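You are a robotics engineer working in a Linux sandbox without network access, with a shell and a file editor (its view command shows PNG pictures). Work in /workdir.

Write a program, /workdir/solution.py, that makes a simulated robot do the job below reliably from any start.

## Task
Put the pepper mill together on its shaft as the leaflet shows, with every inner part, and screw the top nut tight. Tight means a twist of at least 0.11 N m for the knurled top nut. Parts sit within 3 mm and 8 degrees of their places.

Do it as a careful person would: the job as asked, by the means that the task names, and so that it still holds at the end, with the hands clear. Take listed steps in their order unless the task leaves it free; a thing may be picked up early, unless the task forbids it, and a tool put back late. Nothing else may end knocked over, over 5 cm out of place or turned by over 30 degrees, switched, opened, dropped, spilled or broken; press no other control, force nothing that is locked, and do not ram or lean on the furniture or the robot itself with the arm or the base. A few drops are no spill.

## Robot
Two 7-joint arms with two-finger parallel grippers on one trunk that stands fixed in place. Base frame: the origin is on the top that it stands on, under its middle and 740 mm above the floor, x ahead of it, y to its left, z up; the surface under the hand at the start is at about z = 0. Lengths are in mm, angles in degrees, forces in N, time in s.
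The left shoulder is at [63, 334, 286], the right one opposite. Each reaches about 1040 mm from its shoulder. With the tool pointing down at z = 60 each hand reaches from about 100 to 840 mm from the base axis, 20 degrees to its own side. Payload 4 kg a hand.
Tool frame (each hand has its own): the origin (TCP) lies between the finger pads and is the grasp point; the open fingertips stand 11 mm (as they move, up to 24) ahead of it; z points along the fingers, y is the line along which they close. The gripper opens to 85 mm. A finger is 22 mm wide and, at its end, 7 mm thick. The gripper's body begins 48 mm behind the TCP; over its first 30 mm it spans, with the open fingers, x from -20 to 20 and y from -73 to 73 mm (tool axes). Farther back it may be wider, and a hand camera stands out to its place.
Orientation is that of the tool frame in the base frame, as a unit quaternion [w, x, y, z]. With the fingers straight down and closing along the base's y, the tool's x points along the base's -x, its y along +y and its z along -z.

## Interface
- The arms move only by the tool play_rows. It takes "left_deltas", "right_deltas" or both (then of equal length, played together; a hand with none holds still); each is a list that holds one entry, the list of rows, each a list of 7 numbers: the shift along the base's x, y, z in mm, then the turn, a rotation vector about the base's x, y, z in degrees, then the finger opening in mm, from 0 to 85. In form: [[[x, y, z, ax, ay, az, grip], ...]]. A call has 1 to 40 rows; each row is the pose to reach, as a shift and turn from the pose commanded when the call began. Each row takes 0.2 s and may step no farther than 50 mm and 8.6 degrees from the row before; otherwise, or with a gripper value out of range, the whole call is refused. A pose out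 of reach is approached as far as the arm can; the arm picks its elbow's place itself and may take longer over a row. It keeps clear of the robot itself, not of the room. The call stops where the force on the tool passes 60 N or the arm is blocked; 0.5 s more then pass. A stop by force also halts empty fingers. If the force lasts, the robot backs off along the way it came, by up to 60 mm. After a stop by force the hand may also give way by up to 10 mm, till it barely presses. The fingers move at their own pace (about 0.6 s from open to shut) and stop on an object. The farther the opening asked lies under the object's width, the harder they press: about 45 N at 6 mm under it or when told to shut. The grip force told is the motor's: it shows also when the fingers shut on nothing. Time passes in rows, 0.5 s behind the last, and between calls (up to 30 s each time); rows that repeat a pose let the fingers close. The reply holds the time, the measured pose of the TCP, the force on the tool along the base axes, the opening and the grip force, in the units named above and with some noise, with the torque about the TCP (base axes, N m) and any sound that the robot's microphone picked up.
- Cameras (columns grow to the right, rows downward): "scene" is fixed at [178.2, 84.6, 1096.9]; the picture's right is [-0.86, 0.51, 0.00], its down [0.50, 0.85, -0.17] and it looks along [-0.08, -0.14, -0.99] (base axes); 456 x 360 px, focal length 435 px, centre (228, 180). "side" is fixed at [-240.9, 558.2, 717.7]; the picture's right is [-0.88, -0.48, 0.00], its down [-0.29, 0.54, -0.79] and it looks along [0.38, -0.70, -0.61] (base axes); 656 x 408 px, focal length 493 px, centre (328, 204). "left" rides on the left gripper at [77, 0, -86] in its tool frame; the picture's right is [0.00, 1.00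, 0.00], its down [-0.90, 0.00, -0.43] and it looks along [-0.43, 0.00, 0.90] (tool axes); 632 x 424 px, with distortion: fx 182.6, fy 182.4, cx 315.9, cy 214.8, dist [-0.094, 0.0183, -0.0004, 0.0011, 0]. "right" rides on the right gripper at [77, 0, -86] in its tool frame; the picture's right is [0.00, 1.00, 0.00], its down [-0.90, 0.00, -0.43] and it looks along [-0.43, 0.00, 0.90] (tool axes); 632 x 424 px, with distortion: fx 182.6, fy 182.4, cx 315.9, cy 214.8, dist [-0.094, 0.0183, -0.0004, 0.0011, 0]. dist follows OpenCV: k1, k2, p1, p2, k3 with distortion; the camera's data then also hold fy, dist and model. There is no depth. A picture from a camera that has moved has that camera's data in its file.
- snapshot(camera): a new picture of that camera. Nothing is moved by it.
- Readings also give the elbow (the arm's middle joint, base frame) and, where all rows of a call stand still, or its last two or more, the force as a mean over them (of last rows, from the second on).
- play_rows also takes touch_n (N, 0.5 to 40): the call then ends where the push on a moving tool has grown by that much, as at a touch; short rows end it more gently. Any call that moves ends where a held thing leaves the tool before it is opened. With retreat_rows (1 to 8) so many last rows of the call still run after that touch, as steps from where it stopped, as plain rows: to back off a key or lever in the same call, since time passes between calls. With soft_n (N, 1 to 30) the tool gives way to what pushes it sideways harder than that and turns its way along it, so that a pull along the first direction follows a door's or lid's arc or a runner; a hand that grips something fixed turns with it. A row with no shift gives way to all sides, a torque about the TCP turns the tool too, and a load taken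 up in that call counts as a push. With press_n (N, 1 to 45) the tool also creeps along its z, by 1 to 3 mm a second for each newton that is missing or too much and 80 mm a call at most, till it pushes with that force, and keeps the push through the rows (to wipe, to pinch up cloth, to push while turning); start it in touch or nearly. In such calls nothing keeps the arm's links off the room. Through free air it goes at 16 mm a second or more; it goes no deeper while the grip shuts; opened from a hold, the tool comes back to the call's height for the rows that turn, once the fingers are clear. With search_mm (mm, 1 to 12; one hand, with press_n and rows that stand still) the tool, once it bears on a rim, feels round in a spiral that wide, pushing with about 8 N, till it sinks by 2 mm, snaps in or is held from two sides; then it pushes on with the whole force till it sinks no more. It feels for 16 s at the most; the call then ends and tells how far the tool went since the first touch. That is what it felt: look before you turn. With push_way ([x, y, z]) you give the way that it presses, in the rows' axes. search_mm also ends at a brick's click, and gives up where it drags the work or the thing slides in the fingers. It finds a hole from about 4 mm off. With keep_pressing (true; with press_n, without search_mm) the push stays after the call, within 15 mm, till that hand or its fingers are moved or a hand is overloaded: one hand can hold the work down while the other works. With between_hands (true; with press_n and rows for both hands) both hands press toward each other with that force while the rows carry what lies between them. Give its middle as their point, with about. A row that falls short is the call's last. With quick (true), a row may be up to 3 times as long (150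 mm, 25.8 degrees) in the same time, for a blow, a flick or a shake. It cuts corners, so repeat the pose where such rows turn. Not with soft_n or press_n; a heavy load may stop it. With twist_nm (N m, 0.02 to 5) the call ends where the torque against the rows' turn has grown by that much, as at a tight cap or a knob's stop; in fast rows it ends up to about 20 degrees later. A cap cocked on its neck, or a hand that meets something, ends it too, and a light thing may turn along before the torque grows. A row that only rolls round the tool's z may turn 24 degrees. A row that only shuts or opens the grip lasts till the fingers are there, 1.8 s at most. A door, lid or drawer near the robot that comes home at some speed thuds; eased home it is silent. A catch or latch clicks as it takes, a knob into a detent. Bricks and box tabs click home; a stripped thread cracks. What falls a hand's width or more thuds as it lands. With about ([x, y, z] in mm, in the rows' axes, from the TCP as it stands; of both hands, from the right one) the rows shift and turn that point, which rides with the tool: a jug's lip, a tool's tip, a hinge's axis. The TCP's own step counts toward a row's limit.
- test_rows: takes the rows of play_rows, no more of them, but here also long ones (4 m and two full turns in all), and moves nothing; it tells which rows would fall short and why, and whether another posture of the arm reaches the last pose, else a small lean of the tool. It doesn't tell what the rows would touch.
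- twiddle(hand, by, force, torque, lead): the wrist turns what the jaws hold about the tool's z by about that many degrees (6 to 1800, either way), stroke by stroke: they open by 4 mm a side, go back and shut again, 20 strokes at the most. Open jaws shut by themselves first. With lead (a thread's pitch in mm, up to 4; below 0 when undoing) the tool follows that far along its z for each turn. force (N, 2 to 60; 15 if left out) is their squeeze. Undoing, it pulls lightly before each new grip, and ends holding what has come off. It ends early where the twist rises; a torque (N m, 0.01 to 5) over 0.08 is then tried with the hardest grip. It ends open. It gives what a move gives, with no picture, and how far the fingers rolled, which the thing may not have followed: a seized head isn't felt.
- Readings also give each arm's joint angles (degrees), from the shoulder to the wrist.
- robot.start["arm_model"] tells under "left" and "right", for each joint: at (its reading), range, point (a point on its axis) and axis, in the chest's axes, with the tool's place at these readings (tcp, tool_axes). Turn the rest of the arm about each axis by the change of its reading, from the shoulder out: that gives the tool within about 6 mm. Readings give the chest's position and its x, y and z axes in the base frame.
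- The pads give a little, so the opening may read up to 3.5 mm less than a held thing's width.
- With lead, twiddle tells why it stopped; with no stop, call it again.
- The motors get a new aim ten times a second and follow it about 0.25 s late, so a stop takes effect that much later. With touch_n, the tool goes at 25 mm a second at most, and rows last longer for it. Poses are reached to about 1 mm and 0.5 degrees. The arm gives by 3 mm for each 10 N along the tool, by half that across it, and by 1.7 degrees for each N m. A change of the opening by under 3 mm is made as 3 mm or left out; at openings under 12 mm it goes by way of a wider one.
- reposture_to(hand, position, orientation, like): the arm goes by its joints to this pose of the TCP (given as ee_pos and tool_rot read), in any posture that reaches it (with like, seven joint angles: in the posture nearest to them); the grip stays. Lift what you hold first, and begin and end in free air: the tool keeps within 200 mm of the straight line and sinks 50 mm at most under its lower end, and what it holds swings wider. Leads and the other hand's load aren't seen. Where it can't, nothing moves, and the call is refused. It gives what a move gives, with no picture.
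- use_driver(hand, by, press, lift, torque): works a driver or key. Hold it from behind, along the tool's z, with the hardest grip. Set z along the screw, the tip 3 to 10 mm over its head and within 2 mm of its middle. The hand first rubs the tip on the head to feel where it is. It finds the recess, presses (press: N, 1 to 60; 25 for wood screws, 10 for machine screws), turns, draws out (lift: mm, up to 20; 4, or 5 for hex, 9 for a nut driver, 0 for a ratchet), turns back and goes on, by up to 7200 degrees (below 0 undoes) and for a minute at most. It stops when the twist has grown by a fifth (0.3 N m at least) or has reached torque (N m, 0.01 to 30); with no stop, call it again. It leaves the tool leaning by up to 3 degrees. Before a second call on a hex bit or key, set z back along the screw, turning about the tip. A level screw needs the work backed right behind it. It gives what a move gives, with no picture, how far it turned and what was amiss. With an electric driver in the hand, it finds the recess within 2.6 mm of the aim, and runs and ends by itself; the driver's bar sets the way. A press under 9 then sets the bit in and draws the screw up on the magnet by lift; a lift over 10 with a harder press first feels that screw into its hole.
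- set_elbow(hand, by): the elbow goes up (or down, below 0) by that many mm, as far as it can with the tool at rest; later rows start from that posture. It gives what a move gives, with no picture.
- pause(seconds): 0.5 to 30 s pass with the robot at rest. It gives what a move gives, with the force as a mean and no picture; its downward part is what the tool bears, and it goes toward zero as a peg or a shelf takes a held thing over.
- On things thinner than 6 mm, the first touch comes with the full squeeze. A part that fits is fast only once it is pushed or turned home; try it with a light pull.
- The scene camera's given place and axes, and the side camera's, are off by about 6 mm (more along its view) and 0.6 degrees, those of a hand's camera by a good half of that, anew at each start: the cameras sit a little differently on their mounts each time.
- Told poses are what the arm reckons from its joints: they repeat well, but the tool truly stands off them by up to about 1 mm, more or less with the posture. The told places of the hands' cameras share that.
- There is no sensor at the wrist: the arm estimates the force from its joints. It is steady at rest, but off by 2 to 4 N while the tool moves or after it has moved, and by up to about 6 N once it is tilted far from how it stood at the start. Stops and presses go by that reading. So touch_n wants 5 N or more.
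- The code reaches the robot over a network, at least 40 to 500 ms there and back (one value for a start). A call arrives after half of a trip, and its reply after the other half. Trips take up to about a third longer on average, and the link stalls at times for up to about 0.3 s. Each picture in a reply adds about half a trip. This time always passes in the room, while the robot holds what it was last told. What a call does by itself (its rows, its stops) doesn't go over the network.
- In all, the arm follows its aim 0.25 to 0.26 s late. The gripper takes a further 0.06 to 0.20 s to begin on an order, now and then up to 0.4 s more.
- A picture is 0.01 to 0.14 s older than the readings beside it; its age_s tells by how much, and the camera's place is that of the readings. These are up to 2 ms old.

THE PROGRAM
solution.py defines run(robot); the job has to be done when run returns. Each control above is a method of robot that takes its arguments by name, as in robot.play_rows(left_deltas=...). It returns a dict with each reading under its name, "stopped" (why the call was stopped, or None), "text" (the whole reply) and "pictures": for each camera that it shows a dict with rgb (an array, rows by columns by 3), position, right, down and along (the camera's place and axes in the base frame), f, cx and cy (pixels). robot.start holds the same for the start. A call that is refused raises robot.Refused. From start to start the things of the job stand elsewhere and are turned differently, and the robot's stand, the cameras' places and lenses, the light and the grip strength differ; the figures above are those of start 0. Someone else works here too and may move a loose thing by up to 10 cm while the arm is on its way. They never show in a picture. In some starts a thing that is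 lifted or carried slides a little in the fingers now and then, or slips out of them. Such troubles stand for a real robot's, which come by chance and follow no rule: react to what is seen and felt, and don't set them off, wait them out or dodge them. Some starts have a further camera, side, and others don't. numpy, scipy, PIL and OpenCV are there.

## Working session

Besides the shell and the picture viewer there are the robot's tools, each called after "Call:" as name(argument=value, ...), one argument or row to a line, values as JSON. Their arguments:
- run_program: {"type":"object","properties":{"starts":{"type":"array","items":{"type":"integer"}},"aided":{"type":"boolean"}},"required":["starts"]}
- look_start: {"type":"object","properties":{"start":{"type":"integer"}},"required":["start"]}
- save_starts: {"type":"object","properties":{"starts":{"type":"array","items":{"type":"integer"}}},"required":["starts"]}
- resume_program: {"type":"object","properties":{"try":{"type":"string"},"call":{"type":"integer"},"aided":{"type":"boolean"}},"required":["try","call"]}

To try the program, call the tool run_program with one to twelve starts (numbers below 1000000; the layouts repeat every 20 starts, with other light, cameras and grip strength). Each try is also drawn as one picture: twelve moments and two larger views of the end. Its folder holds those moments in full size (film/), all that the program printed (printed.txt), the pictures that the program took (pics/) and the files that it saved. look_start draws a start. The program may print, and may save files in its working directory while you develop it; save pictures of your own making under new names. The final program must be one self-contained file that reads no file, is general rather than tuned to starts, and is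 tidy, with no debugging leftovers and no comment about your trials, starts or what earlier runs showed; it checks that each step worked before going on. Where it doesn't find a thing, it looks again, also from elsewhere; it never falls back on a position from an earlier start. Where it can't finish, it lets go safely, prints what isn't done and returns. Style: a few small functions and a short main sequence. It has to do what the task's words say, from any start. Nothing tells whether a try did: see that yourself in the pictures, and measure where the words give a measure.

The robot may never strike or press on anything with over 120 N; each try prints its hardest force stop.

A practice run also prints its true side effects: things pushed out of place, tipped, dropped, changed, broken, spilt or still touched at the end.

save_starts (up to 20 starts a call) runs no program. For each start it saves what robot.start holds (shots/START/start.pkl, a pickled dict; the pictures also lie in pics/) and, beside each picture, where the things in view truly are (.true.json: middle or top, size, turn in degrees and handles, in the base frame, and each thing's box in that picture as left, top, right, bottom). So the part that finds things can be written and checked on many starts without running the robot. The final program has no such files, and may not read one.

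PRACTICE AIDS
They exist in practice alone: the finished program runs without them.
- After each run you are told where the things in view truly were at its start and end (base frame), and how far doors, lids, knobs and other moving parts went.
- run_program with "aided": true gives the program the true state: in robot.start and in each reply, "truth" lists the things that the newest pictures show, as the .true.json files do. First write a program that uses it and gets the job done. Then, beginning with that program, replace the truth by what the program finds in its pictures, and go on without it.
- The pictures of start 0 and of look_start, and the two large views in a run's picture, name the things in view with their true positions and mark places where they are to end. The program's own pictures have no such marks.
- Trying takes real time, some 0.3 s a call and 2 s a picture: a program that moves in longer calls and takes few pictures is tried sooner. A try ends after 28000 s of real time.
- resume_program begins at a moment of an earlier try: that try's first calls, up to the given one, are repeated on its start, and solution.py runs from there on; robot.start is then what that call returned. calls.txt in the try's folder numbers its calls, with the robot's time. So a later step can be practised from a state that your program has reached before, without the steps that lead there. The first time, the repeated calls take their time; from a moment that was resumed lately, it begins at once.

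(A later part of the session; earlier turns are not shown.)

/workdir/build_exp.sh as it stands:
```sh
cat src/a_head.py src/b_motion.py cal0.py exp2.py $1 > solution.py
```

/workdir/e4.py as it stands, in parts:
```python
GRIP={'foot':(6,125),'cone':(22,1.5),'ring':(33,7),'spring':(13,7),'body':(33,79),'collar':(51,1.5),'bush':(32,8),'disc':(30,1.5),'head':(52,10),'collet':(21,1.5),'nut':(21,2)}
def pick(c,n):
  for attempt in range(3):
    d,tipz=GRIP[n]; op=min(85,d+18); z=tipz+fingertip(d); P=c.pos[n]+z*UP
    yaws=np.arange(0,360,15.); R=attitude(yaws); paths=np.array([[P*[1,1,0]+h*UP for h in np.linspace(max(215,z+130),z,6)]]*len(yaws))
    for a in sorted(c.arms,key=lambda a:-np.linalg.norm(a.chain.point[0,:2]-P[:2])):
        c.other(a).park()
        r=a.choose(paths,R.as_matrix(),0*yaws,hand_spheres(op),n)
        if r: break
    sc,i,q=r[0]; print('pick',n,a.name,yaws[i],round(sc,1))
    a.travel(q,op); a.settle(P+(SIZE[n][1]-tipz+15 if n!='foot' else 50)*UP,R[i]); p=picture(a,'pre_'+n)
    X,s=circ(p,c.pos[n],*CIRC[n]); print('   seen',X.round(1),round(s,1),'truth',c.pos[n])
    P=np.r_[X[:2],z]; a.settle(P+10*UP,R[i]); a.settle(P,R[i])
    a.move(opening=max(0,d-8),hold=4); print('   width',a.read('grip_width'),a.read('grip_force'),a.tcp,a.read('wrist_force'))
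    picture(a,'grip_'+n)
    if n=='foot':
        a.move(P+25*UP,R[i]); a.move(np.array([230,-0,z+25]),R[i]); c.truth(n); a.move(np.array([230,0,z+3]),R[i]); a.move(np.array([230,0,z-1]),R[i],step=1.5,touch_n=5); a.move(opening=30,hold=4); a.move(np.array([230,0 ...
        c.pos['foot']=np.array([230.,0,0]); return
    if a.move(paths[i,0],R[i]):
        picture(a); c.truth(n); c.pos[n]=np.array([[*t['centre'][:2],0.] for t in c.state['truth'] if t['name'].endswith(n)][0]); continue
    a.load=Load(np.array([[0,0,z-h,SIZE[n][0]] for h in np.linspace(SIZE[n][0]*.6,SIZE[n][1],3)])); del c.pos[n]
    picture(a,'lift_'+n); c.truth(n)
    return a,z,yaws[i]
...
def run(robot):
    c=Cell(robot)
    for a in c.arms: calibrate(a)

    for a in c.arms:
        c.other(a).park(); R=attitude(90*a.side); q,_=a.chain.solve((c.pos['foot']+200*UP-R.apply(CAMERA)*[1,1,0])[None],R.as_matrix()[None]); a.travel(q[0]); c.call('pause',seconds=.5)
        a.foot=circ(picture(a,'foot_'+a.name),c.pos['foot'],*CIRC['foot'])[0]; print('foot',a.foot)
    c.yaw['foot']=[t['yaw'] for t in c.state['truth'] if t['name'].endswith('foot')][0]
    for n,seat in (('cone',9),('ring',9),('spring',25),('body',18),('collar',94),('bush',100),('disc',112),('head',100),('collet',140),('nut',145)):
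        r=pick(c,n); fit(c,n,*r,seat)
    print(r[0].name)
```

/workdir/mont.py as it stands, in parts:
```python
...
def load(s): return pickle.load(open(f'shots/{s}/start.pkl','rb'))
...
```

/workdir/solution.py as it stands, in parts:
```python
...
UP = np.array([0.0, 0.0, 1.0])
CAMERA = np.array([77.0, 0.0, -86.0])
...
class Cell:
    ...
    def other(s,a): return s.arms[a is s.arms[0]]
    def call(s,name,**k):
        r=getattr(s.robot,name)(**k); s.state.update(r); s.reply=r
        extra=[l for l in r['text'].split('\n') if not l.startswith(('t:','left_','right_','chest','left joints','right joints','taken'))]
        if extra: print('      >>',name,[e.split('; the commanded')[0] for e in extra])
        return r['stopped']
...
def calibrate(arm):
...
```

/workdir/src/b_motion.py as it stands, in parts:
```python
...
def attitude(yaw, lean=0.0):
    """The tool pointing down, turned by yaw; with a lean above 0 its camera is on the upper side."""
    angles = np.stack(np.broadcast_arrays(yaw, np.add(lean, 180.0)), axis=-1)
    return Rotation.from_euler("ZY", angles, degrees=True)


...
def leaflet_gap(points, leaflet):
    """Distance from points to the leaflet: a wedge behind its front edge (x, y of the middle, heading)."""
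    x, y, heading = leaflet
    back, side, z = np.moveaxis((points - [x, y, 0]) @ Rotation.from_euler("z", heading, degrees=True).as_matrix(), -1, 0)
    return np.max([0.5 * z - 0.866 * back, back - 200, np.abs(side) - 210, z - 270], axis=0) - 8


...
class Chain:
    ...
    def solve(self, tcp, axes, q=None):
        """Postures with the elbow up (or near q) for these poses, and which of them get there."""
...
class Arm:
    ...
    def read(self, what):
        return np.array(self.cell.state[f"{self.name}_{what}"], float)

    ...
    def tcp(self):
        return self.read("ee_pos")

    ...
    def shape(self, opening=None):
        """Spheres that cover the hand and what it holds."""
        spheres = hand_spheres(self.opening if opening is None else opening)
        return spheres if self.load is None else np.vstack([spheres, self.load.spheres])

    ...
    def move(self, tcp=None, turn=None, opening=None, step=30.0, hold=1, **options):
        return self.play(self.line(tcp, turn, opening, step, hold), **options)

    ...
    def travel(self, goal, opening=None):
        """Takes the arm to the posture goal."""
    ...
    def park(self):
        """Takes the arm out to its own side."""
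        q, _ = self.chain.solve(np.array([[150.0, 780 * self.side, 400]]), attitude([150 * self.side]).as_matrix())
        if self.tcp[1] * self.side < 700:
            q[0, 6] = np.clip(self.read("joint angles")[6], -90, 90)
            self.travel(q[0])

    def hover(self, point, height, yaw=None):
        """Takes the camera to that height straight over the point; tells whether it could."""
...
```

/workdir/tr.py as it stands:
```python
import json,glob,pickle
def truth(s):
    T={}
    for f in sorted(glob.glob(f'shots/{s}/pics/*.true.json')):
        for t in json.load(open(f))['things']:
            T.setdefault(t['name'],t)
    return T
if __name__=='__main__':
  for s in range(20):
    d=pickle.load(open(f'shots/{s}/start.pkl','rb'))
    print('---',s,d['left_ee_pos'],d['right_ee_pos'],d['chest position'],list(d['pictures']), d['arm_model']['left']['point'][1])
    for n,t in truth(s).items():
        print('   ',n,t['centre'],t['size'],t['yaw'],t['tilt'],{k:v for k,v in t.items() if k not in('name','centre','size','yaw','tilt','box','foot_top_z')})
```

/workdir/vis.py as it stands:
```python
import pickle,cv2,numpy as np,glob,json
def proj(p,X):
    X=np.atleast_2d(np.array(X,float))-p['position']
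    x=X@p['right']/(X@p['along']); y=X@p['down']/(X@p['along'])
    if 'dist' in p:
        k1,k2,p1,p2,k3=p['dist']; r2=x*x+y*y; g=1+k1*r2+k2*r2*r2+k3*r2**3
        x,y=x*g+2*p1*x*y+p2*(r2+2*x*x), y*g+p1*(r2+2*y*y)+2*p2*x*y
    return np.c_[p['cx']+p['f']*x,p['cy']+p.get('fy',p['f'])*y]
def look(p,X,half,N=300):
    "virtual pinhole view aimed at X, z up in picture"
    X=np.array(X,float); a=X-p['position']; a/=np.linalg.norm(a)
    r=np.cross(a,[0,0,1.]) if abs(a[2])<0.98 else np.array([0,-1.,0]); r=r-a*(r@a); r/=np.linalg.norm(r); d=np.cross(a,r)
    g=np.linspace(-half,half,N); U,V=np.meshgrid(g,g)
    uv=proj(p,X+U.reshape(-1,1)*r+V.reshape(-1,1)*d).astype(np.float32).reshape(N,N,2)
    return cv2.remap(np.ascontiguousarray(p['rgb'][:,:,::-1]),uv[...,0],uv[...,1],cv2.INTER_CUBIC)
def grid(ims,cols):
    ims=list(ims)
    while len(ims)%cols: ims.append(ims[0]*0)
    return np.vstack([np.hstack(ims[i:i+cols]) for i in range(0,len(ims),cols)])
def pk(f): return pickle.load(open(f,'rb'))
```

View /workdir/v/a.png

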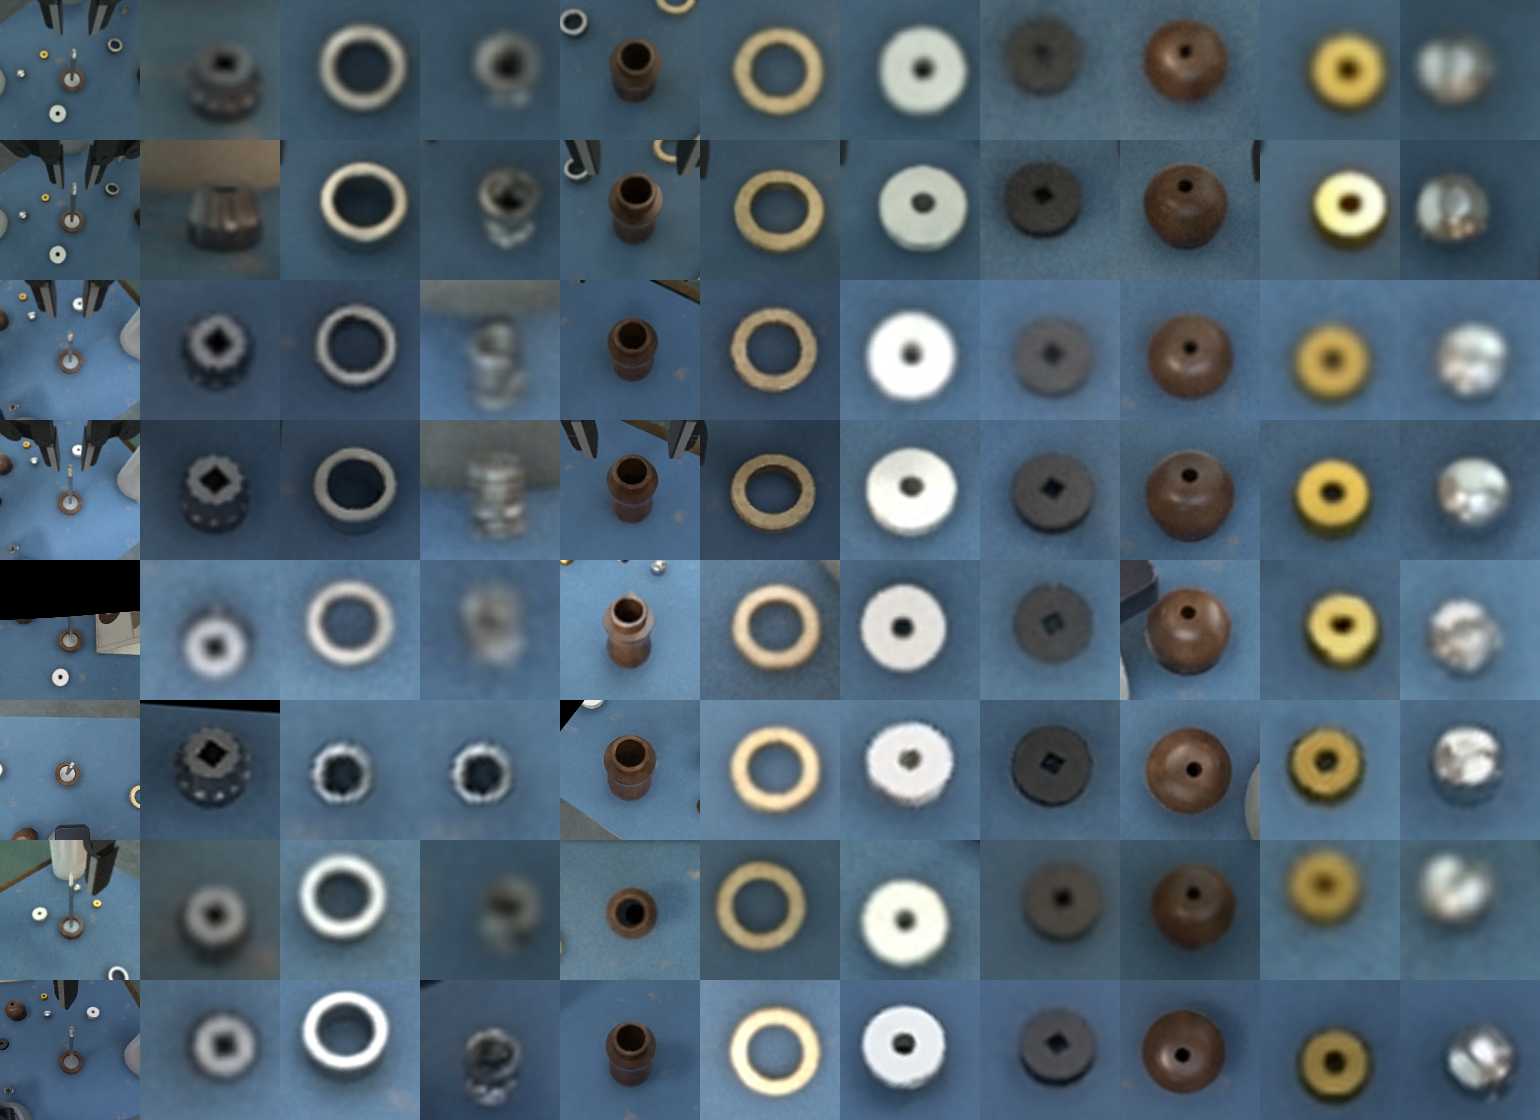

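```bash
cd /workdir && cat > t.py <<'E'
from tr import truth
import numpy as np
for s in range(20):
    T=truth(s); P={n.split()[-1]:t['centre'][:2] for n,t in T.items() if n.split()[-1] in 'foot cone ring spring body collar bush disc head collet nut'.split() and abs(t['centre'][1])<500}
    L=[t for n,t in T.items() if n=='leaflet']
    awk=[n for n,p in P.items() if np.hypot(*p)<150 or min(np.hypot(p[0]-60,p[1]-330),np.hypot(p[0]-60,p[1]+330))<150]
    print(s,len(P),'foot',P.get('foot'),'leaf',L and (L[0]['centre'][:2],L[0]['yaw']),awk)
E
python3 t.py
```

```text
0 10 foot [243.0, -260.0] leaf ([459.0, -81.0], -84.0) ['cone', 'collar']
1 11 foot [136.0, -156.0] leaf ([485.0, 58.0], -88.0) ['body', 'bush']
2 11 foot [104.0, 219.0] leaf ([451.0, 15.0], -79.0) ['foot', 'collet']
3 11 foot [308.0, -213.0] leaf ([486.0, -48.0], -97.0) ['ring', 'spring', 'collar', 'head', 'collet']
4 11 foot [254.0, -193.0] leaf ([467.0, -62.0], -90.0) ['cone', 'disc']
5 11 foot [220.0, 263.0] leaf ([487.0, 18.0], -99.0) ['disc', 'head', 'nut']
6 10 foot [278.0, 43.0] leaf ([468.0, 34.0], -96.0) ['body', 'disc', 'head', 'collet']
7 11 foot [206.0, 136.0] leaf ([488.0, -80.0], -86.0) ['disc', 'nut']
8 11 foot [192.0, -182.0] leaf ([500.0, -37.0], -91.0) ['cone', 'collet', 'nut']
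9 11 foot [104.0, -8.0] leaf ([497.0, 45.0], -90.0) ['foot', 'ring', 'head']
10 11 foot [216.0, 270.0] leaf ([494.0, -43.0], -86.0) ['collar', 'head']
11 10 foot [147.0, -20.0] leaf ([408.0, 32.0], -87.0) ['foot', 'cone', 'ring', 'collet', 'nut']
12 11 foot [132.0, 139.0] leaf ([484.0, -28.0], -93.0) ['cone', 'body', 'nut']
13 11 foot [323.0, -95.0] leaf ([517.0, 12.0], -93.0) ['collar', 'head', 'nut']
14 11 foot [95.0, -160.0] leaf ([508.0, 65.0], -98.0) ['spring']
15 11 foot [211.0, 62.0] leaf ([480.0, 141.0], -84.0) ['collar', 'disc', 'head', 'nut']
16 10 foot [163.0, 3.0] leaf [] ['cone', 'ring', 'disc', 'head', 'nut']
17 11 foot [199.0, -306.0] leaf ([501.0, -28.0], -80.0) ['foot', 'collar']
18 11 foot [265.0, 93.0] leaf ([476.0, -109.0], -78.0) ['body', 'collar', 'bush', 'nut']
19 11 foot [246.0, 61.0] leaf ([501.0, -52.0], -93.0) ['cone', 'body', 'bush', 'nut']
```

```bash
cd /workdir && python3 - <<'E'
s=open('src/b_motion.py').read()
s=s.replace('''    """Distance from points to the leaflet: a wedge behind its front edge (x, y of the middle, heading)."""''','''    """Distance from points to the leaflet (x, y of its front edge's middle, heading) and the wall behind it."""''')
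s=s.replace('''    return np.max([0.5 * z - 0.866 * back, back - 200, np.abs(side) - 210, z - 270], axis=0) - 8
''','''    wedge = np.max([0.5 * z - 0.866 * back, np.abs(side) - 210, z - 270], axis=0) - 8
    return np.minimum(wedge, abs(x) + 210 - np.sign(x) * points[..., 0])
''')
s=s.replace('''        q, _ = self.chain.solve(np.array([[150.0, 780 * self.side, 400]]), attitude([150 * self.side]).as_matrix())
        if self.tcp[1] * self.side < 700:''','''        q, _ = self.chain.solve(np.array([[110.0, 630 * self.side, 420]]), attitude([150 * self.side]).as_matrix())
        if self.tcp[1] * self.side < 600:''')
open('src/b_motion.py','w').write(s)
s=open('e4.py').read()
s=s.replace("    for a in c.arms: calibrate(a)\n","    for a in c.arms:\n        a.move(np.array([min(a.tcp[0],380),a.tcp[1],max(a.tcp[2],340)]))\n    for a in sorted(c.arms,key=lambda a:-a.side*a.tcp[1]): a.park()\n    for a in c.arms: calibrate(a)\n")
s=s.replace("""        c.other(a).park(); R=attitude(90*a.side); q,_=a.chain.solve((c.pos['foot']+200*UP-R.apply(CAMERA)*[1,1,0])[None],R.as_matrix()[None]); a.travel(q[0]); c.call('pause',seconds=.5)
""","""        a.hover(c.pos['foot'],300); c.call('pause',seconds=.5)
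""")
s=s.replace("    d,tipz=GRIP[n];","    c.pos[n]=np.array(([[*t['centre'][:2],0.] for t in c.state['truth'] if t['name'].endswith(' '+n)]+[c.pos[n]])[0])\n    d,tipz=GRIP[n];")
open('e4.py','w').write(s)
E
sh build_exp.sh e4.py; python3 -c "import ast;ast.parse(open('/workdir/solution.py').read())"
```

```text
(no output)
```

Call:
run_program(
  starts=[7,15],
  aided=true,
)

```text
start 7: the program crashed; ended at 177 s after 75 calls; force stops 0; side effects: none; picture: runs/011_start7/film.png
truly, at the start (base frame, mm): pepper mill foot middle [206.0, 136.0, 80.0], turned 86.0 degrees; grinding cone middle [274.0, -219.0, 8.0], turned -146.0 degrees; grinding ring middle [290.0, -362.0, 9.0], turned -167.0 degrees; mill spring middle [313.0, 156.0, 9.0], turned 141.0 degrees; mill body middle [238.0, -155.0, 46.0], turned 20.0 degrees; maple collar middle [330.0, -133.0, 5.0], turned -84.0 degrees; guide bush middle [70.0, -175.0, 9.0], turned 154.0 degrees; drive disc middle [128.0, 199.0, 5.0], turned -31.0 degrees; mill head middle [196.0, 250.0, 20.0], turned 93.0 degrees; brass collet middle [281.0, -432.0, 4.0], turned -12.0 degrees; knurled top nut middle [148.0, -22.0, 9.0], turned 57.0 degrees; leaflet middle [488.0, -80.0, 133.0], turned -86.0 degrees
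truly, at the end (base frame, mm): pepper mill foot middle [206.0, 136.0, 80.0], turned 86.0 degrees; grinding cone middle [206.0, 136.0, 18.0], turned 177.0 degrees; grinding ring middle [290.0, -362.0, 9.0], turned -167.0 degrees; mill spring middle [313.0, 156.0, 9.0], turned 141.0 degrees; mill body middle [238.0, -155.0, 46.0], turned 20.0 degrees; maple collar middle [330.0, -133.0, 5.0], turned -84.0 degrees; guide bush middle [70.0, -175.0, 9.0], turned 154.0 degrees; drive disc middle [128.0, 199.0, 5.0], turned -31.0 degrees; mill head middle [196.0, 250.0, 20.0], turned 93.0 degrees; brass collet middle [281.0, -432.0, 4.0], turned -12.0 degrees; knurled top nut middle [148.0, -22.0, 9.0], turned 57.0 degrees; walnut spindle middle [260.0, 605.0, 57.0], turned 90.0 degrees; walnut spindle middle [260.0, 555.0, 57.0], turned 90.0 degrees; walnut spindle middle [260.0, 505.0, 57.0], turned 90.0 degrees; acorn finial middle [140.0, 545.0, 12.0], turned 90.0 degrees; acorn finial middle [70.0, 545.0, 12.0], turned 90.0 degrees
mount left [ 6.91  1.33 -4.78 -0.22 -0.24 -0.12] 21 0.11476246989903416
mount right [ 0.58  5.97 -1.28 -0.28 -0.53  1.01] 20 0.19531867152343377
foot [205.74 136.45  18.  ]
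foot [207.95 136.73  18.  ]
pick cone left 150.0 13.3
   seen [ 272.3 -220.    16. ] 2.3 truth [ 274. -219.    0.]
   width 22.1 31.3 [ 272.3 -220.1   25.1] [-1.1 -1.6  1.9]
      truth grinding cone [274.0, -219.0, 198.0] -148.0 0 [189.0, 206.0]
   tip [204.35 135.65 159.  ] 1.9 [205.74 136.45  18.  ]
   over [205.9 136.4 187.3] [-0.5 -0.8  0.2]
   down [205.2 137.1 113.9] bottom 88.7 [ 0.2 -0.7  2.7]
      truth pepper mill foot [206.0, 136.0, 80.0] 86.0 1 [0.0, 160.0]
      truth grinding cone [205.0, 136.0, 97.0] 174.0 0 [89.0, 105.0]
      truth pepper mill foot [206.0, 136.0, 80.0] 86.0 0 [0.0, 159.0]
      truth grinding cone [206.0, 136.0, 18.0] 177.0 0 [10.0, 26.0]
Traceback (most recent call last):
  File "solution.py", line 390, in run
    r=pick(c,n); fit(c,n,*r,seat)
  File "solution.py", line 348, in pick
    sc,i,q=r[0]; print('pick',n,a.name,yaws[i],round(sc,1))
           ~^^^
IndexError: list index out of range

start 15: the program crashed; ended at 365 s after 177 calls; force stops 0; side effects: none; picture: runs/011_start15/film.png
truly, at the start (base frame, mm): pepper mill foot middle [211.0, 62.0, 80.0], turned -105.0 degrees; grinding cone middle [272.0, -1.0, 8.0], turned 10.0 degrees; grinding ring middle [310.0, -244.0, 9.0], turned -118.0 degrees; mill spring middle [292.0, -36.0, 9.0], turned -7.0 degrees; mill body middle [140.0, -93.0, 46.0], turned -92.0 degrees; maple collar middle [29.0, 101.0, 5.0], turned -178.0 degrees; guide bush middle [204.0, -118.0, 9.0], turned 81.0 degrees; drive disc middle [75.0, 42.0, 5.0], turned 12.0 degrees; mill head middle [175.0, 302.0, 20.0], turned -44.0 degrees; brass collet middle [-14.0, -161.0, 4.0], turned 65.0 degrees; knurled top nut middle [162.0, -224.0, 9.0], turned 23.0 degrees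; leaflet middle [480.0, 141.0, 133.0], turned -84.0 degrees
truly, at the end (base frame, mm): pepper mill foot middle [210.0, 61.0, 80.0], turned -105.0 degrees; grinding cone middle [211.0, 62.0, 18.0], turned -16.0 degrees; grinding ring middle [211.0, 62.0, 19.0], turned -58.0 degrees; mill spring middle [210.0, 61.0, 35.0], turned -6.0 degrees; mill body middle [211.0, 62.0, 64.0], turned -76.0 degrees; maple collar middle [29.0, 101.0, 5.0], turned -178.0 degrees; guide bush middle [204.0, -118.0, 9.0], turned 81.0 degrees; drive disc middle [75.0, 42.0, 5.0], turned 12.0 degrees; mill head middle [175.0, 302.0, 20.0], turned -44.0 degrees; brass collet middle [-14.0, -161.0, 4.0], turned 65.0 degrees; knurled top nut middle [162.0, -224.0, 9.0], turned 23.0 degrees; walnut spindle middle [260.0, 605.0, 57.0], turned 90.0 degrees; walnut spindle middle [260.0, 655.0, 57.0], turned 90.0 degrees; walnut spindle middle [260.0, 555.0, 57.0], turned 90.0 degrees; walnut spindle middle [260.0, 705.0, 57.0], turned 90.0 degrees; padauk handle middle [210.0, -690.0, 40.0], turned 90.0 degrees
g left 105.0 8.8
   seen [ 308.8 -244.4   18. ] 2.7 truth [ 310. -244.    0.]
   width 33.5 34.7 [ 308.9 -243.7   30.1] [-0.7 -0.7  0.4]
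      truth grinding ring [311.0, -245.0, 194.0] -118.0 1 [184.0, 203.0]
   tip [209.5   59.95 159.  ] 3.6 [209.51  60.81  18.  ]
   over [209.1  61.1 191.3] [-1.1 -0.6 -1.5]
   down [209.8  61.1 114. ] bottom 84.1 [-0.8  0.5 -0.1]
      truth pepper mill foot [210.0, 62.0, 80.0] -105.0 0 [0.0, 159.0]
      truth grinding ring [210.0, 61.0, 93.0] -58.0 1 [84.0, 103.0]
      truth pepper mill foot [210.0, 61.0, 80.0] -105.0 0 [0.0, 159.0]
      truth grinding ring [211.0, 61.0, 19.0] -58.0 0 [10.0, 28.0]
pick spring left 180.0 9.1
   seen [291.5 -37.4  18. ] 2.6 truth [292. -36.   0.]
   width 13.7 24.9 [291.8 -37.6  31.4] [-2.3 -1.1  0.7]
      truth mill spring [292.0, -36.0, 193.0] -7.0 1 [183.0, 202.0]
   tip [209.57  60.09 159.  ] 3.5 [209.51  60.81  18.  ]
   over [209.4  60.9 193.2] [-2.  -0.1 -0.5]
   down [209.5  60.6 114.5] bottom 83.5 [-0.8  0.4  2.1]
      truth pepper mill foot [210.0, 61.0, 80.0] -105.0 0 [0.0, 159.0]
      truth mill spring [210.0, 61.0, 92.0] -21.0 0 [83.0, 101.0]
      truth pepper mill foot [210.0, 61.0, 80.0] -105.0 0 [0.0, 159.0]
      truth mill spring [210.0, 61.0, 35.0] -6.0 0 [26.0, 44.0]
pick body left 135.0 2.9
   seen [138.7 -94.7  92. ] 2.3 truth [140. -93.   0.]
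   width 33.5 34.6 [138.6 -94.8 101.8] [-0.6  0.   0.2]
      truth mill body [141.0, -92.0, 177.0] -91.0 2 [130.0, 224.0]
   tip [209.45  60.27 159.  ] 2.8 [209.51  60.81  18.  ]
   over [210.1  60.2 263.4] [-1.8  0.7 -1.3]
      >> play_rows ['stopped in row 10 (left hand): the force on the tool changed by as much as was asked']
   down [209.4  60.7 119.9] bottom 18.0 [-0.8 -0.4  2.3]
      truth pepper mill foot [210.0, 61.0, 80.0] -105.0 0 [0.0, 159.0]
      truth mill body [210.0, 61.0, 65.0] -76.0 1 [18.0, 111.0]
      truth pepper mill foot [210.0, 61.0, 80.0] -105.0 0 [0.0, 159.0]
      truth mill body [211.0, 62.0, 64.0] -76.0 0 [18.0, 110.0]
Traceback (most recent call last):
  File "solution.py", line 390, in run
    r=pick(c,n); fit(c,n,*r,seat)
  File "solution.py", line 348, in pick
    sc,i,q=r[0]; print('pick',n,a.name,yaws[i],round(sc,1))
           ~^^^
IndexError: list index out of range
```

```bash
cd /workdir
cat > t.py <<'E'
from vis import *
import os
print([f for f in os.listdir('runs/005_start18') if f.endswith('pkl')])
print(sorted(os.listdir('runs/003_start1'))[:40]); print(sorted(os.listdir('runs/002_start1'))[:40]); print(sorted(os.listdir('v')))
E
python3 t.py
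```

```text
['c2.pkl', 'd2.pkl', 'c3.pkl', 'c1.pkl', 's1.pkl', 'c0.pkl', 's0.pkl', 's2.pkl', 'd0.pkl', 'd1.pkl', 'd3.pkl']
['body_a.pkl', 'body_a.png', 'body_b.pkl', 'body_b.png', 'bush_a.pkl', 'bush_a.png', 'bush_b.pkl', 'bush_b.png', 'calls.txt', 'collar_a.pkl', 'collar_a.png', 'collar_b.pkl', 'collar_b.png', 'collet_a.pkl', 'collet_a.png', 'collet_b.pkl', 'collet_b.png', 'cone_a.pkl', 'cone_a.png', 'cone_b.pkl', 'cone_b.png', 'disc_a.pkl', 'disc_a.png', 'disc_b.pkl', 'disc_b.png', 'film', 'film.png', 'foot_a.pkl', 'foot_a.png', 'foot_b.pkl', 'foot_b.png', 'head_a.pkl', 'head_a.png', 'head_b.pkl', 'head_b.png', 'nut_a.pkl', 'nut_a.png', 'nut_b.pkl', 'nut_b.png', 'pics']
['calls.txt', 'film', 'film.png', 'leaf0.pkl', 'leaf0.png', 'leaf1.pkl', 'leaf1.png', 'leaf10.pkl', 'leaf10.png', 'leaf11.pkl', 'leaf11.png', 'leaf2.pkl', 'leaf2.png', 'leaf3.pkl', 'leaf3.png', 'leaf4.pkl', 'leaf4.png', 'leaf5.pkl', 'leaf5.png', 'leaf6.pkl', 'leaf6.png', 'leaf7.pkl', 'leaf7.png', 'leaf8.pkl', 'leaf8.png', 'leaf9.pkl', 'leaf9.png', 'pics', 'printed.txt', 'solution.py']
['a.png', 'l0.png', 'l1.png', 'l2.png', 'scene_0.png', 'scene_10.png', 'side_0.png', 'side_12.png', 'side_18.png', 'side_6.png', 'start_side.png', 'sv_left4.png', 'sv_left5.png']
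```

```bash
cd /workdir && mkdir -p old && cp src/b_motion.py old/b_motion_v1.py && cat > src/a_head.py <<'E'
"""Puts the pepper mill together on its shaft and screws the top nut tight.

Lengths are in mm and angles in degrees, in the robot's base frame.
"""
from collections import namedtuple
from itertools import product

import cv2
import numpy as np
from scipy.optimize import least_squares, linear_sum_assignment
from scipy.spatial.transform import Rotation

UP = np.array([0.0, 0.0, 1.0])
FLAT = np.array([1.0, 1.0, 0.0])
YAWS = np.arange(0.0, 360.0, 15.0)
CAMERA = np.array([77.0, 0.0, -86.0])
TRAVEL_Z = 215.0
SHAFT_TOP = 159.0
SQUARE_TOP = 138.0


class Trouble(Exception):
    """A step did not work."""


E
cat > src/b_parts.py <<'E'
# ---------------------------------------------------------------- the parts

class Part:
    """A turned part: its outline (radius, height, finish), the height of its seat and where it is gripped.

    A band is (width, from, to) along the part's axis; the first serves for fitting, the last for moving it.
    """

    def __init__(self, name, seat, bands, outline, square=False):
        self.name, self.seat, self.bands, self.outline, self.square = name, seat, bands, outline, square
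        self.radius, self.height = np.max([corner[:2] for corner in outline], axis=0)
        self.cylinders = [(self.radius, 0.0, self.height)] if seat else [(self.radius, 0.0, 18.0), (4.0, 18.0, self.height)]
        self.spheres = np.array([(k * (r - 3) * np.cos(a), k * (r - 3) * np.sin(a), z, 3.0) for r, low, high in self.cylinders
                                 for z in np.linspace(low + 3.5, high - 3, int((high - low) / 35) + 2)
                                 for k, a in [(0, 0)] + [(1, a) for a in np.linspace(0, 2 * np.pi, int(r / 2.5), False)]])

    def resting(self, xy, tilt=0.0, heading=0.0):
        """The place of the part on the table with its middle over xy and its top tilted toward heading."""
        sin, cos = np.sin(np.radians(tilt)), np.cos(np.radians(tilt))
        turn = Rotation.from_euler("ZY", [heading, tilt], degrees=True)
        height = max(r * sin - z * cos for r, z, _ in self.outline)
        return Place(np.r_[xy[:2], height] - turn.apply(UP) * FLAT * self.height / 2, turn)


class Place(namedtuple("Place", "origin turn")):
    """A frame: the middle of a part's bottom with z along its axis, or a tool's."""

    def __matmul__(self, inner):
        return Place(self.at(inner.origin), self.turn * inner.turn)

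    def at(self, points):
        return self.origin + self.turn.apply(points)

    def inverse(self):
        return Place(-self.turn.inv().apply(self.origin), self.turn.inv())

    @property
    def tilt(self):
        return np.degrees(np.arccos(np.clip(self.turn.apply(UP)[2], -1, 1)))


def tube(bore, radius, height, finish):
    return [(bore, 0, finish), (radius, 0, finish), (radius, height, finish), (bore, height, finish), (bore, 0, finish)]


FOOT, CONE, RING, SPRING, BODY, COLLAR, BUSH, DISC, HEAD, COLLET, NUT = PARTS = [
    Part("foot", 0, [(6, 112, 134)], [(0, 0, "walnut"), (27, 0, "walnut"), (27, 18, "walnut"), (3, 18, "steel"), (3, 159, "steel")]),
    Part("grinding cone", 10, [(22, 1.5, 7)], tube(3.5, 11, 16, "iron"), square=True),
    Part("grinding ring", 10, [(33, 7, 18)], tube(12, 16.5, 18, "steel")),
    Part("spring", 26, [(13, 7, 18)], tube(5, 6.5, 18, "steel")),
    Part("body", 18, [(33, 79, 92)], tube(13, 26, 92, "walnut")),
    Part("collar", 94, [(51, 1.5, 10)], tube(17, 25.5, 10, "maple")),
    Part("guide bush", 103, [(32, 8, 17)], tube(4.5, 16, 17, "nylon")),
    Part("drive disc", 120, [(30, 1.5, 9)], tube(3.5, 15, 9, "black"), square=True),
    Part("head", 104, [(52, 10, 24)], tube(4.5, 26, 40, "walnut")),
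    Part("collet", 144, [(21, 1.5, 8)], tube(3.5, 10.5, 8, "brass")),
    Part("top nut", 152, [(21, 2, 10)], tube(0, 10.5, 18, "steel")),
]


E
cat > src/c_motion.py <<'E'
# ---------------------------------------------------------------- geometry and clearance

POST = [(0, 0, 52, 0, 38), (0, 0, 36, 0, 80), (0, 0, 16, 0, 1100), (-75, 0, 32, 78, 118),
        (-35, 0, 30, 78, 100), (30, 0, 29, 78, 100), (60, 13, 18, 78, 100), (60, -13, 18, 78, 100)]


def attitude(yaw, lean=0.0):
    """The tool pointing down, turned by yaw; with a lean above 0 its camera is on the upper side."""
    angles = np.stack(np.broadcast_arrays(yaw, np.add(lean, 180.0)), axis=-1)
    return Rotation.from_euler("ZY", angles, degrees=True)


def fingertip(opening):
    """How far the fingertips stand ahead of the TCP."""
    return 24.0 - 0.9 * (57.0 - np.sqrt(57.0 ** 2 - (opening / 2 - 4.7) ** 2))


def hand_spheres(opening):
    """Spheres (x, y, z, radius; tool frame) that cover the gripper, its cameras and the wrist."""
    y, tip = opening / 2, fingertip(opening)
    half = [(x, y + 3.5, tip - back, 3.5) for x in (-7.5, 0, 7.5) for back in (3.5, 12)]
    half += [(x, *rest) for x in (-6, 6) for rest in (
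        (y + 6, tip - 24, 6), (y + 15, tip - 42, 13), (0.6 * y + 30, tip - 62, 13), (0.3 * y + 47, tip - 86, 13))]
    half += [(0, 20, -68, 20), (56, 24, -155, 27), (-44, 6, -94, 17), (80, 4, -95, 22)]
    axis = [(0, 0, z, r) for z, r in ((-112, 40), (-150, 42), (-190, 46), (-230, 48), (-270, 48))]
    return np.array(half + [(x, -y, z, r) for x, y, z, r in half] + axis)


def cylinder_gaps(points, cylinders):
    """Distances from points to the nearest of some upright cylinders (x, y, radius, bottom, top)."""
    x, y, radius, bottom, top = np.array(cylinders, np.float32).T
    p = points[..., None].astype(np.float32)
    out = np.hypot(p[..., 0, :] - x, p[..., 1, :] - y) - radius
    up = np.maximum(bottom - p[..., 2, :], p[..., 2, :] - top)
    return (np.hypot(np.maximum(out, 0), np.maximum(up, 0)) + np.minimum(np.maximum(out, up), 0)).min(-1)


def room_gaps(points, leaflet):
    """Distances from points to the leaflet (the place of its front edge), the wall behind it and the neighbours' work."""
    x, y, z = np.moveaxis(points, -1, 0)
    neighbours = np.maximum(485 - np.abs(y), z - np.where(np.abs(y) > 560, 280, 115))
    if leaflet is None:
        return np.minimum(neighbours, np.maximum(290 - np.hypot(x, y / 3), z - 270))
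    back, side, _ = np.moveaxis((points - leaflet.origin) @ leaflet.turn.as_matrix(), -1, 0)
    wedge = np.max([0.5 * z - 0.866 * back, np.abs(side) - 210, z - 270], axis=0) - 8
    wall = abs(leaflet.origin[0]) + 210 - np.sign(leaflet.origin[0]) * x
    return np.min([neighbours, wedge, wall], axis=0)


class Chain:
    """An arm's kinematics, for many postures at once."""

    def __init__(self, model, chest):
        self.at, self.range = np.array(model["at"]), np.array(model["range"])
        self.axis = np.array(model["axis"]) / np.linalg.norm(model["axis"], axis=1)[:, None]
        self.point, self.tcp = np.add(model["point"], chest), np.add(model["tcp"], chest)
        self.tool = Rotation.from_matrix(np.transpose(model["tool_axes"])).as_matrix()
        self.base = (*self.point[0, :2], 48, 0, 335)

    def forward(self, q):
        """TCPs, tool axes, joint points and joint axes of the postures q."""
        turn, shift, points, axes = np.tile(np.eye(3), (len(q), 1, 1)), 0.0, [], []
        for i in range(7):
            points.append(turn @ self.point[i] + shift)
            axes.append(turn @ self.axis[i])
            turn = turn @ Rotation.from_rotvec(np.outer(q[:, i] - self.at[i], self.axis[i]), degrees=True).as_matrix()
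            shift = points[-1] - turn @ self.point[i]
        return turn @ self.tcp + shift, turn @ self.tool, np.stack(points, 1), np.stack(axes, 1)

    def solve(self, tcp, axes, q=None):
        """Postures with the elbow up (or near q) for these poses, and which of them get there."""
        rounds = 30 if q is None else 8
        if q is None:
            x, y, _ = (tcp - 309 * axes[:, :, 2] - self.point[0]).T
            q = np.tile([0.0, 25, 0, 110, 0, 45, 0], (len(axes), 1))
            q[:, 0] = np.degrees(np.arctan2(y, x)) * self.axis[0, 2]
        for _ in range(rounds):
            at, tool, points, joints = self.forward(q)
            miss = np.c_[(tcp - at) / 200, Rotation.from_matrix(axes @ tool.transpose(0, 2, 1)).as_rotvec()]
            jacobian = np.concatenate([np.cross(joints, at[:, None] - points) / 200, joints], 2)
            weighted = jacobian * np.array([1, 1, 0.05, 1, 1, 1, 3])[:, None]
            square = weighted.transpose(0, 2, 1) @ jacobian + 1e-3 * np.eye(6)
            step = np.degrees(weighted @ np.linalg.solve(square, miss[..., None]))[..., 0]
            q = q + step / np.maximum(1, np.abs(step).max(1) / 25)[:, None]
            q[:, 6] = (q[:, 6] + 180) % 360 - 180
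            q[:, :6] = np.clip(q[:, :6], self.range[:6, 0] + 3, self.range[:6, 1] - 3)
        return q, (np.linalg.norm(miss, axis=1) < 0.005) & (np.abs(q[:, 6]) < 160)

    def spheres(self, q, hand):
        """Centres and radii of spheres that cover the hand, the forearm and the upper arm."""
        tcp, tool, points, _ = self.forward(q)
        links = [points[:, a] + k * (points[:, b] - points[:, a])
                 for a, b, ks in ((5, 3, np.arange(0, 1, 0.2)), (3, 1, np.arange(0, 0.9, 0.12))) for k in ks]
        centres = np.concatenate([tcp[:, None] + hand[:, :3] @ tool.transpose(0, 2, 1), np.stack(links, 1)], 1)
        return centres, np.r_[hand[:, 3], np.full(len(links), 52.0)]


# ---------------------------------------------------------------- an arm

Load = namedtuple("Load", "part place")
Way = namedtuple("Way", "score arm posture path turn")


def shape_of(opening, load=None):
    """Spheres that cover a hand and what it holds."""
    if load is None:
        return hand_spheres(opening)
    return np.vstack([hand_spheres(opening), np.c_[load.place.at(load.part.spheres[:, :3]), load.part.spheres[:, 3]]])


class Arm:
    """One arm with its gripper and camera."""

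    def __init__(self, cell, name):
        self.cell, self.name, self.side = cell, name, 1 if name == "left" else -1
        self.chain = Chain(cell.state["arm_model"][name], cell.state["chest position"])
        self.rest = self.chain.solve(np.array([[110.0, 630 * self.side, 420]]), attitude([90 * self.side]).as_matrix())[0][0]
        self.opening, self.load, self.mount, self.parked = 85.0, None, np.zeros(6), False

    def read(self, what):
        return np.array(self.cell.state[f"{self.name}_{what}"], float)

    @property
    def tcp(self):
        return self.read("ee_pos")

    @property
    def turn(self):
        return Rotation.from_quat(np.roll(self.read("tool_rot"), -1))

    @property
    def other(self):
        return self.cell.arms[self is self.cell.arms[0]]

    def cylinders(self, q):
        """Upright cylinders that cover the arm in a posture."""
        centres, radii = self.chain.spheres(q[None], hand_spheres(self.opening))
        return [self.chain.base] + [(x, y, 0.9 * r, z - 0.7 * r, z + 0.7 * r) for (x, y, z), r in zip(centres[0], radii) if r > 12]

    def clearance(self, q, shape, obstacles):
        """The least gap, for each posture, between the arm and all around it."""
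        centres, radii = self.chain.spheres(q, shape)
        table = centres[..., 2] + np.where(centres[..., 2] > radii, 12, 0)
        gaps = np.min([cylinder_gaps(centres, obstacles), room_gaps(centres, self.cell.leaflet), table], axis=0)
        own = cylinder_gaps(centres[:, :len(shape)], [self.chain.base])
        return np.minimum((gaps - radii).min(1), (own - shape[:, 3]).min(1))

    def ways(self, paths, turns, shape, skip=(), cost=0.0):
        """Those tool paths (candidates, waypoints, 3) that the arm can follow at their turns, the best first."""
        obstacles = self.cell.obstacles(skip) + self.other.cylinders(self.other.rest)
        alive, axes, gap = np.arange(len(paths)), turns.as_matrix(), np.full(len(paths), np.inf)
        first = q = None
        for k in range(paths.shape[1]):
            before = q
            q, reached = self.chain.solve(paths[alive, k], axes[alive], q)
            gap[alive] = np.minimum(gap[alive], self.clearance(q, shape, obstacles))
            keep = reached & (gap[alive] > 0) & (before is None or np.abs(q - before).max(1) < 45)
            alive, first, q = alive[keep], (q if first is None else first)[keep], q[keep]
            if not len(alive):
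                return []
        strain = np.maximum(np.abs(q[:, [3, 5, 6]]) - [135, 100, 130], 0).sum(1) + np.maximum(30 - q[:, 3], 0)
        effort = 0.01 * np.abs(first - self.read("joint angles")).max(1) + 2 * self.parked
        score = (cost + 150 / (gap + 1))[alive] + 0.3 * strain + effort
        return [Way(score[i], self, first[i], paths[alive[i]], turns[int(alive[i])]) for i in np.argsort(score)]

    def play(self, poses, **options):
        """Follows the poses (TCP, turn, opening); returns why the arm was stopped, or None."""
        for first in range(0, len(poses), 40):
            rows = [[*map(float, tcp - self.tcp), *map(float, (turn * self.turn.inv()).as_rotvec(degrees=True)), float(opening)]
                    for tcp, turn, opening in poses[first:first + 40]]
            self.opening = rows[-1][6]
            stopped = self.cell.call("play_rows", **{f"{self.name}_deltas": [rows]}, **options)
            if stopped and "left the tool" in stopped:
                self.load = None
                raise Trouble("the part slipped out of the fingers")
            if stopped:
                return stopped

    def reach(self, tcp=None, turn=None, opening=None, step=30.0, spin=7.0, hold=1, **options):
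        """Goes along a straight line until it is there or is stopped; returns why it was stopped, or None."""
        shift = np.zeros(3) if tcp is None else tcp - self.tcp
        swing = np.zeros(3) if turn is None else (turn * self.turn.inv()).as_rotvec()
        count = int(max(np.linalg.norm(shift) / step, np.degrees(np.linalg.norm(swing)) / spin)) + 1
        return self.play([(self.tcp + k * shift, Rotation.from_rotvec(k * swing) * self.turn, self.opening if opening is None else opening)
                          for k in np.minimum(np.arange(1, count + hold + 1) / count, 1)], **options)

    def move(self, *pose, **options):
        """Goes along a straight line where nothing should be in the way."""
        stopped = self.reach(*pose, **options)
        if stopped:
            raise Trouble(stopped)

    def settle(self, tcp, turn):
        """Moves to a pose nearby and trims what is left of the error."""
        for _ in range(4):
            self.move(tcp, turn, step=15.0, hold=2)
            if np.linalg.norm(self.tcp - tcp) < 0.4:
                return

    def route(self, goal, shape):
        """Postures that lead clear of everything from the present one to goal."""
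        ends = np.array([self.read("joint angles"), goal])
        obstacles = self.cell.obstacles() + self.other.cylinders(self.other.read("joint angles"))
        slack, floor = self.clearance(ends, shape, obstacles) - 2, self.chain.forward(ends)[0][:, 2].min() - 15

        def free(a, b):
            path = np.linspace(a, b, int(np.abs(b - a).max() / 2.5) + 2)
            need = np.minimum(20, (slack + 0.5 * np.abs(path[:, None] - ends).max(2)).min(1))
            return self.chain.forward(path)[0][:, 2].min() > floor and (self.clearance(path, shape, obstacles) >= need).all()

        if free(*ends):
            return ends
        random = np.random.default_rng(0)
        for spread in (0.3, 0.6, 1.0, 1.5):
            vias = ends[0] + random.uniform(-0.2, 1.2, (60, 1)).clip(0, 1) * (goal - ends[0])
            vias += spread * random.normal(size=(60, 7)) * [40, 20, 8, 25, 15, 25, 40]
            vias = np.clip(vias, self.chain.range[:, 0] + 5, self.chain.range[:, 1] - 5)
            vias = vias[self.clearance(vias, shape, obstacles) > 25]
            routes = [np.array([ends[0], a, b, goal]) for a, b in product(
                [via for via in vias if free(ends[0], via)], [via for via in vias if free(via, goal)])]
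            for route in sorted(routes, key=lambda route: np.linalg.norm(np.diff(route, axis=0), axis=1).sum())[:40]:
                if free(*route[1:3]):
                    return route
        raise Trouble(f"no free way for the {self.name} arm")

    def travel(self, goal, opening=None):
        """Takes the arm to the posture goal."""
        opening = self.opening if opening is None else opening
        route = self.route(goal, shape_of(max(opening, self.opening), self.load))
        tcps, tools, _, _ = self.chain.forward(np.vstack([np.linspace(a, b, 300) for a, b in zip(route, route[1:])]))
        turns = Rotation.from_matrix(tools)
        effort = np.cumsum(np.r_[0, np.maximum(np.linalg.norm(np.diff(tcps, axis=0), axis=1) / 36,
                                               (turns[1:] * turns[:-1].inv()).magnitude() / np.radians(6.5))])
        picks = np.searchsorted(effort, np.linspace(0, effort[-1], int(effort[-1]) + 2)[1:] - 1e-9)
        self.parked = False
        stopped = self.play([(tcps[i], turns[int(i)], opening) for i in [*picks, picks[-1], picks[-1]]])
        if stopped:
            raise Trouble(stopped)
        if np.abs(self.read("joint angles") - goal)[[1, 3, 4, 5, 6]].max() > 15 or np.linalg.norm(self.tcp - tcps[-1]) > 8:
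            self.cell.call("reposture_to", hand=self.name, position=tcps[-1].tolist(),
                           orientation=np.roll(turns[-1].as_quat(), 1).tolist(), like=goal.tolist())

    def park(self):
        """Takes the arm out to its own side."""
        if not self.parked:
            self.travel(self.rest)
            self.parked = True

    def go(self, way, opening=None):
        """Takes the arm to the beginning of a way, with the other one parked."""
        self.other.park()
        self.travel(way.posture, opening)


E
python3 - <<'E'
import pickle
d=pickle.load(open('/workdir/shots/0/start.pkl','rb'))
print(d.keys()); print(d['arm_model']['left']['range'])
import sys; sys.path.insert(0,'/workdir')
from tr import truth
import os; os.chdir('/workdir')
for s in range(20):
    d=pickle.load(open(f'shots/{s}/start.pkl','rb')); print(s,d['left_ee_pos'],d['right_ee_pos'],d['left_joint angles'][6],d['right_joint angles'][6],list(d['pictures']))
E
```

```text
dict_keys(['stopped', 'text', 't', 'left_ee_pos', 'left_tool_rot', 'left_wrist_force', 'left_ft_torque', 'left_grip_width', 'left_grip_force', 'left_joint angles', 'left_elbow', 'right_ee_pos', 'right_tool_rot', 'right_wrist_force', 'right_ft_torque', 'right_grip_width', 'right_grip_force', 'right_joint angles', 'right_elbow', 'chest position', 'chest axes', 'pictures', 'arm_model'])
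[[-175.0, 175.0], [-126.0, 126.0], [-175.0, 175.0], [2.0, 145.0], [-175.0, 175.0], [-117.0, 117.0], [-175.0, 175.0]]
0 [541.9, -36.0, 296.9] [421.3, -464.1, 293.1] 139.3 -142.2 ['scene', 'right', 'left', 'side']
1 [540.0, -61.3, 333.6] [431.3, -455.3, 346.6] 141.8 -147.1 ['scene', 'right', 'left', 'side']
2 [479.8, 255.6, 332.5] [435.4, -147.9, 289.1] 151.9 141.8 ['scene', 'right', 'left', 'side']
3 [459.2, -25.9, 359.1] [445.6, -617.0, 305.8] 127.8 -133.4 ['scene', 'right', 'left', 'side']
4 [460.1, -8.0, 358.9] [479.1, -572.6, 266.4] 125.7 -137.7 ['scene', 'right', 'left', 'side']
5 [375.1, 502.6, 332.4] [370.5, 65.3, 326.1] -146.1 128.8 ['scene', 'right', 'left', 'side']
6 [428.1, 167.4, 356.2] [498.2, -217.7, 300.7] 148.6 140.2 ['scene', 'right', 'left', 'side']
7 [452.2, 85.8, 259.9] [414.5, -199.1, 354.3] 138.8 138.1 ['scene', 'right', 'left', 'side']
8 [539.1, -69.4, 284.8] [415.2, -576.4, 301.4] 135.5 -137.8 ['scene', 'right', 'left', 'side']
9 [424.8, 176.4, 251.0] [416.6, -192.9, 349.4] 144.7 147.6 ['scene', 'right', 'left', 'side']
10 [426.4, 172.5, 312.6] [483.6, -248.3, 317.7] 145.9 144.7 ['scene', 'right', 'left', 'side']
11 [459.3, -24.5, 359.3] [433.2, -517.0, 283.1] 127.1 -141.5 ['scene', 'right', 'left', 'side']
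12 [445.1, 114.2, 288.6] [458.3, -292.0, 296.4] 139.1 136.1 ['scene', 'right', 'left', 'side']
13 [428.6, 167.2, 317.8] [457.3, -294.2, 304.7] 146.1 137.3 ['scene', 'right', 'left', 'side']
14 [452.8, -81.2, 303.2] [441.9, -609.0, 257.1] 137.3 -135.6 ['scene', 'right', 'left', 'side']
15 [437.1, 141.9, 318.0] [456.9, -295.0, 327.8] 143.9 140.8 ['scene', 'right', 'left', 'side']
16 [375.0, 552.0, 336.5] [371.5, 57.0, 321.8] -138.8 129.9 ['scene', 'right', 'left', 'side']
17 [459.3, -17.9, 359.2] [422.1, -463.5, 284.6] 125.3 -142.1 ['scene', 'right', 'left', 'side']
18 [494.6, 226.9, 303.6] [482.3, -250.7, 309.9] 137.5 147.1 ['scene', 'right', 'left', 'side']
19 [543.2, -14.7, 350.9] [432.1, -619.1, 307.3] 142.6 -132.8 ['scene', 'right', 'left', 'side']
```

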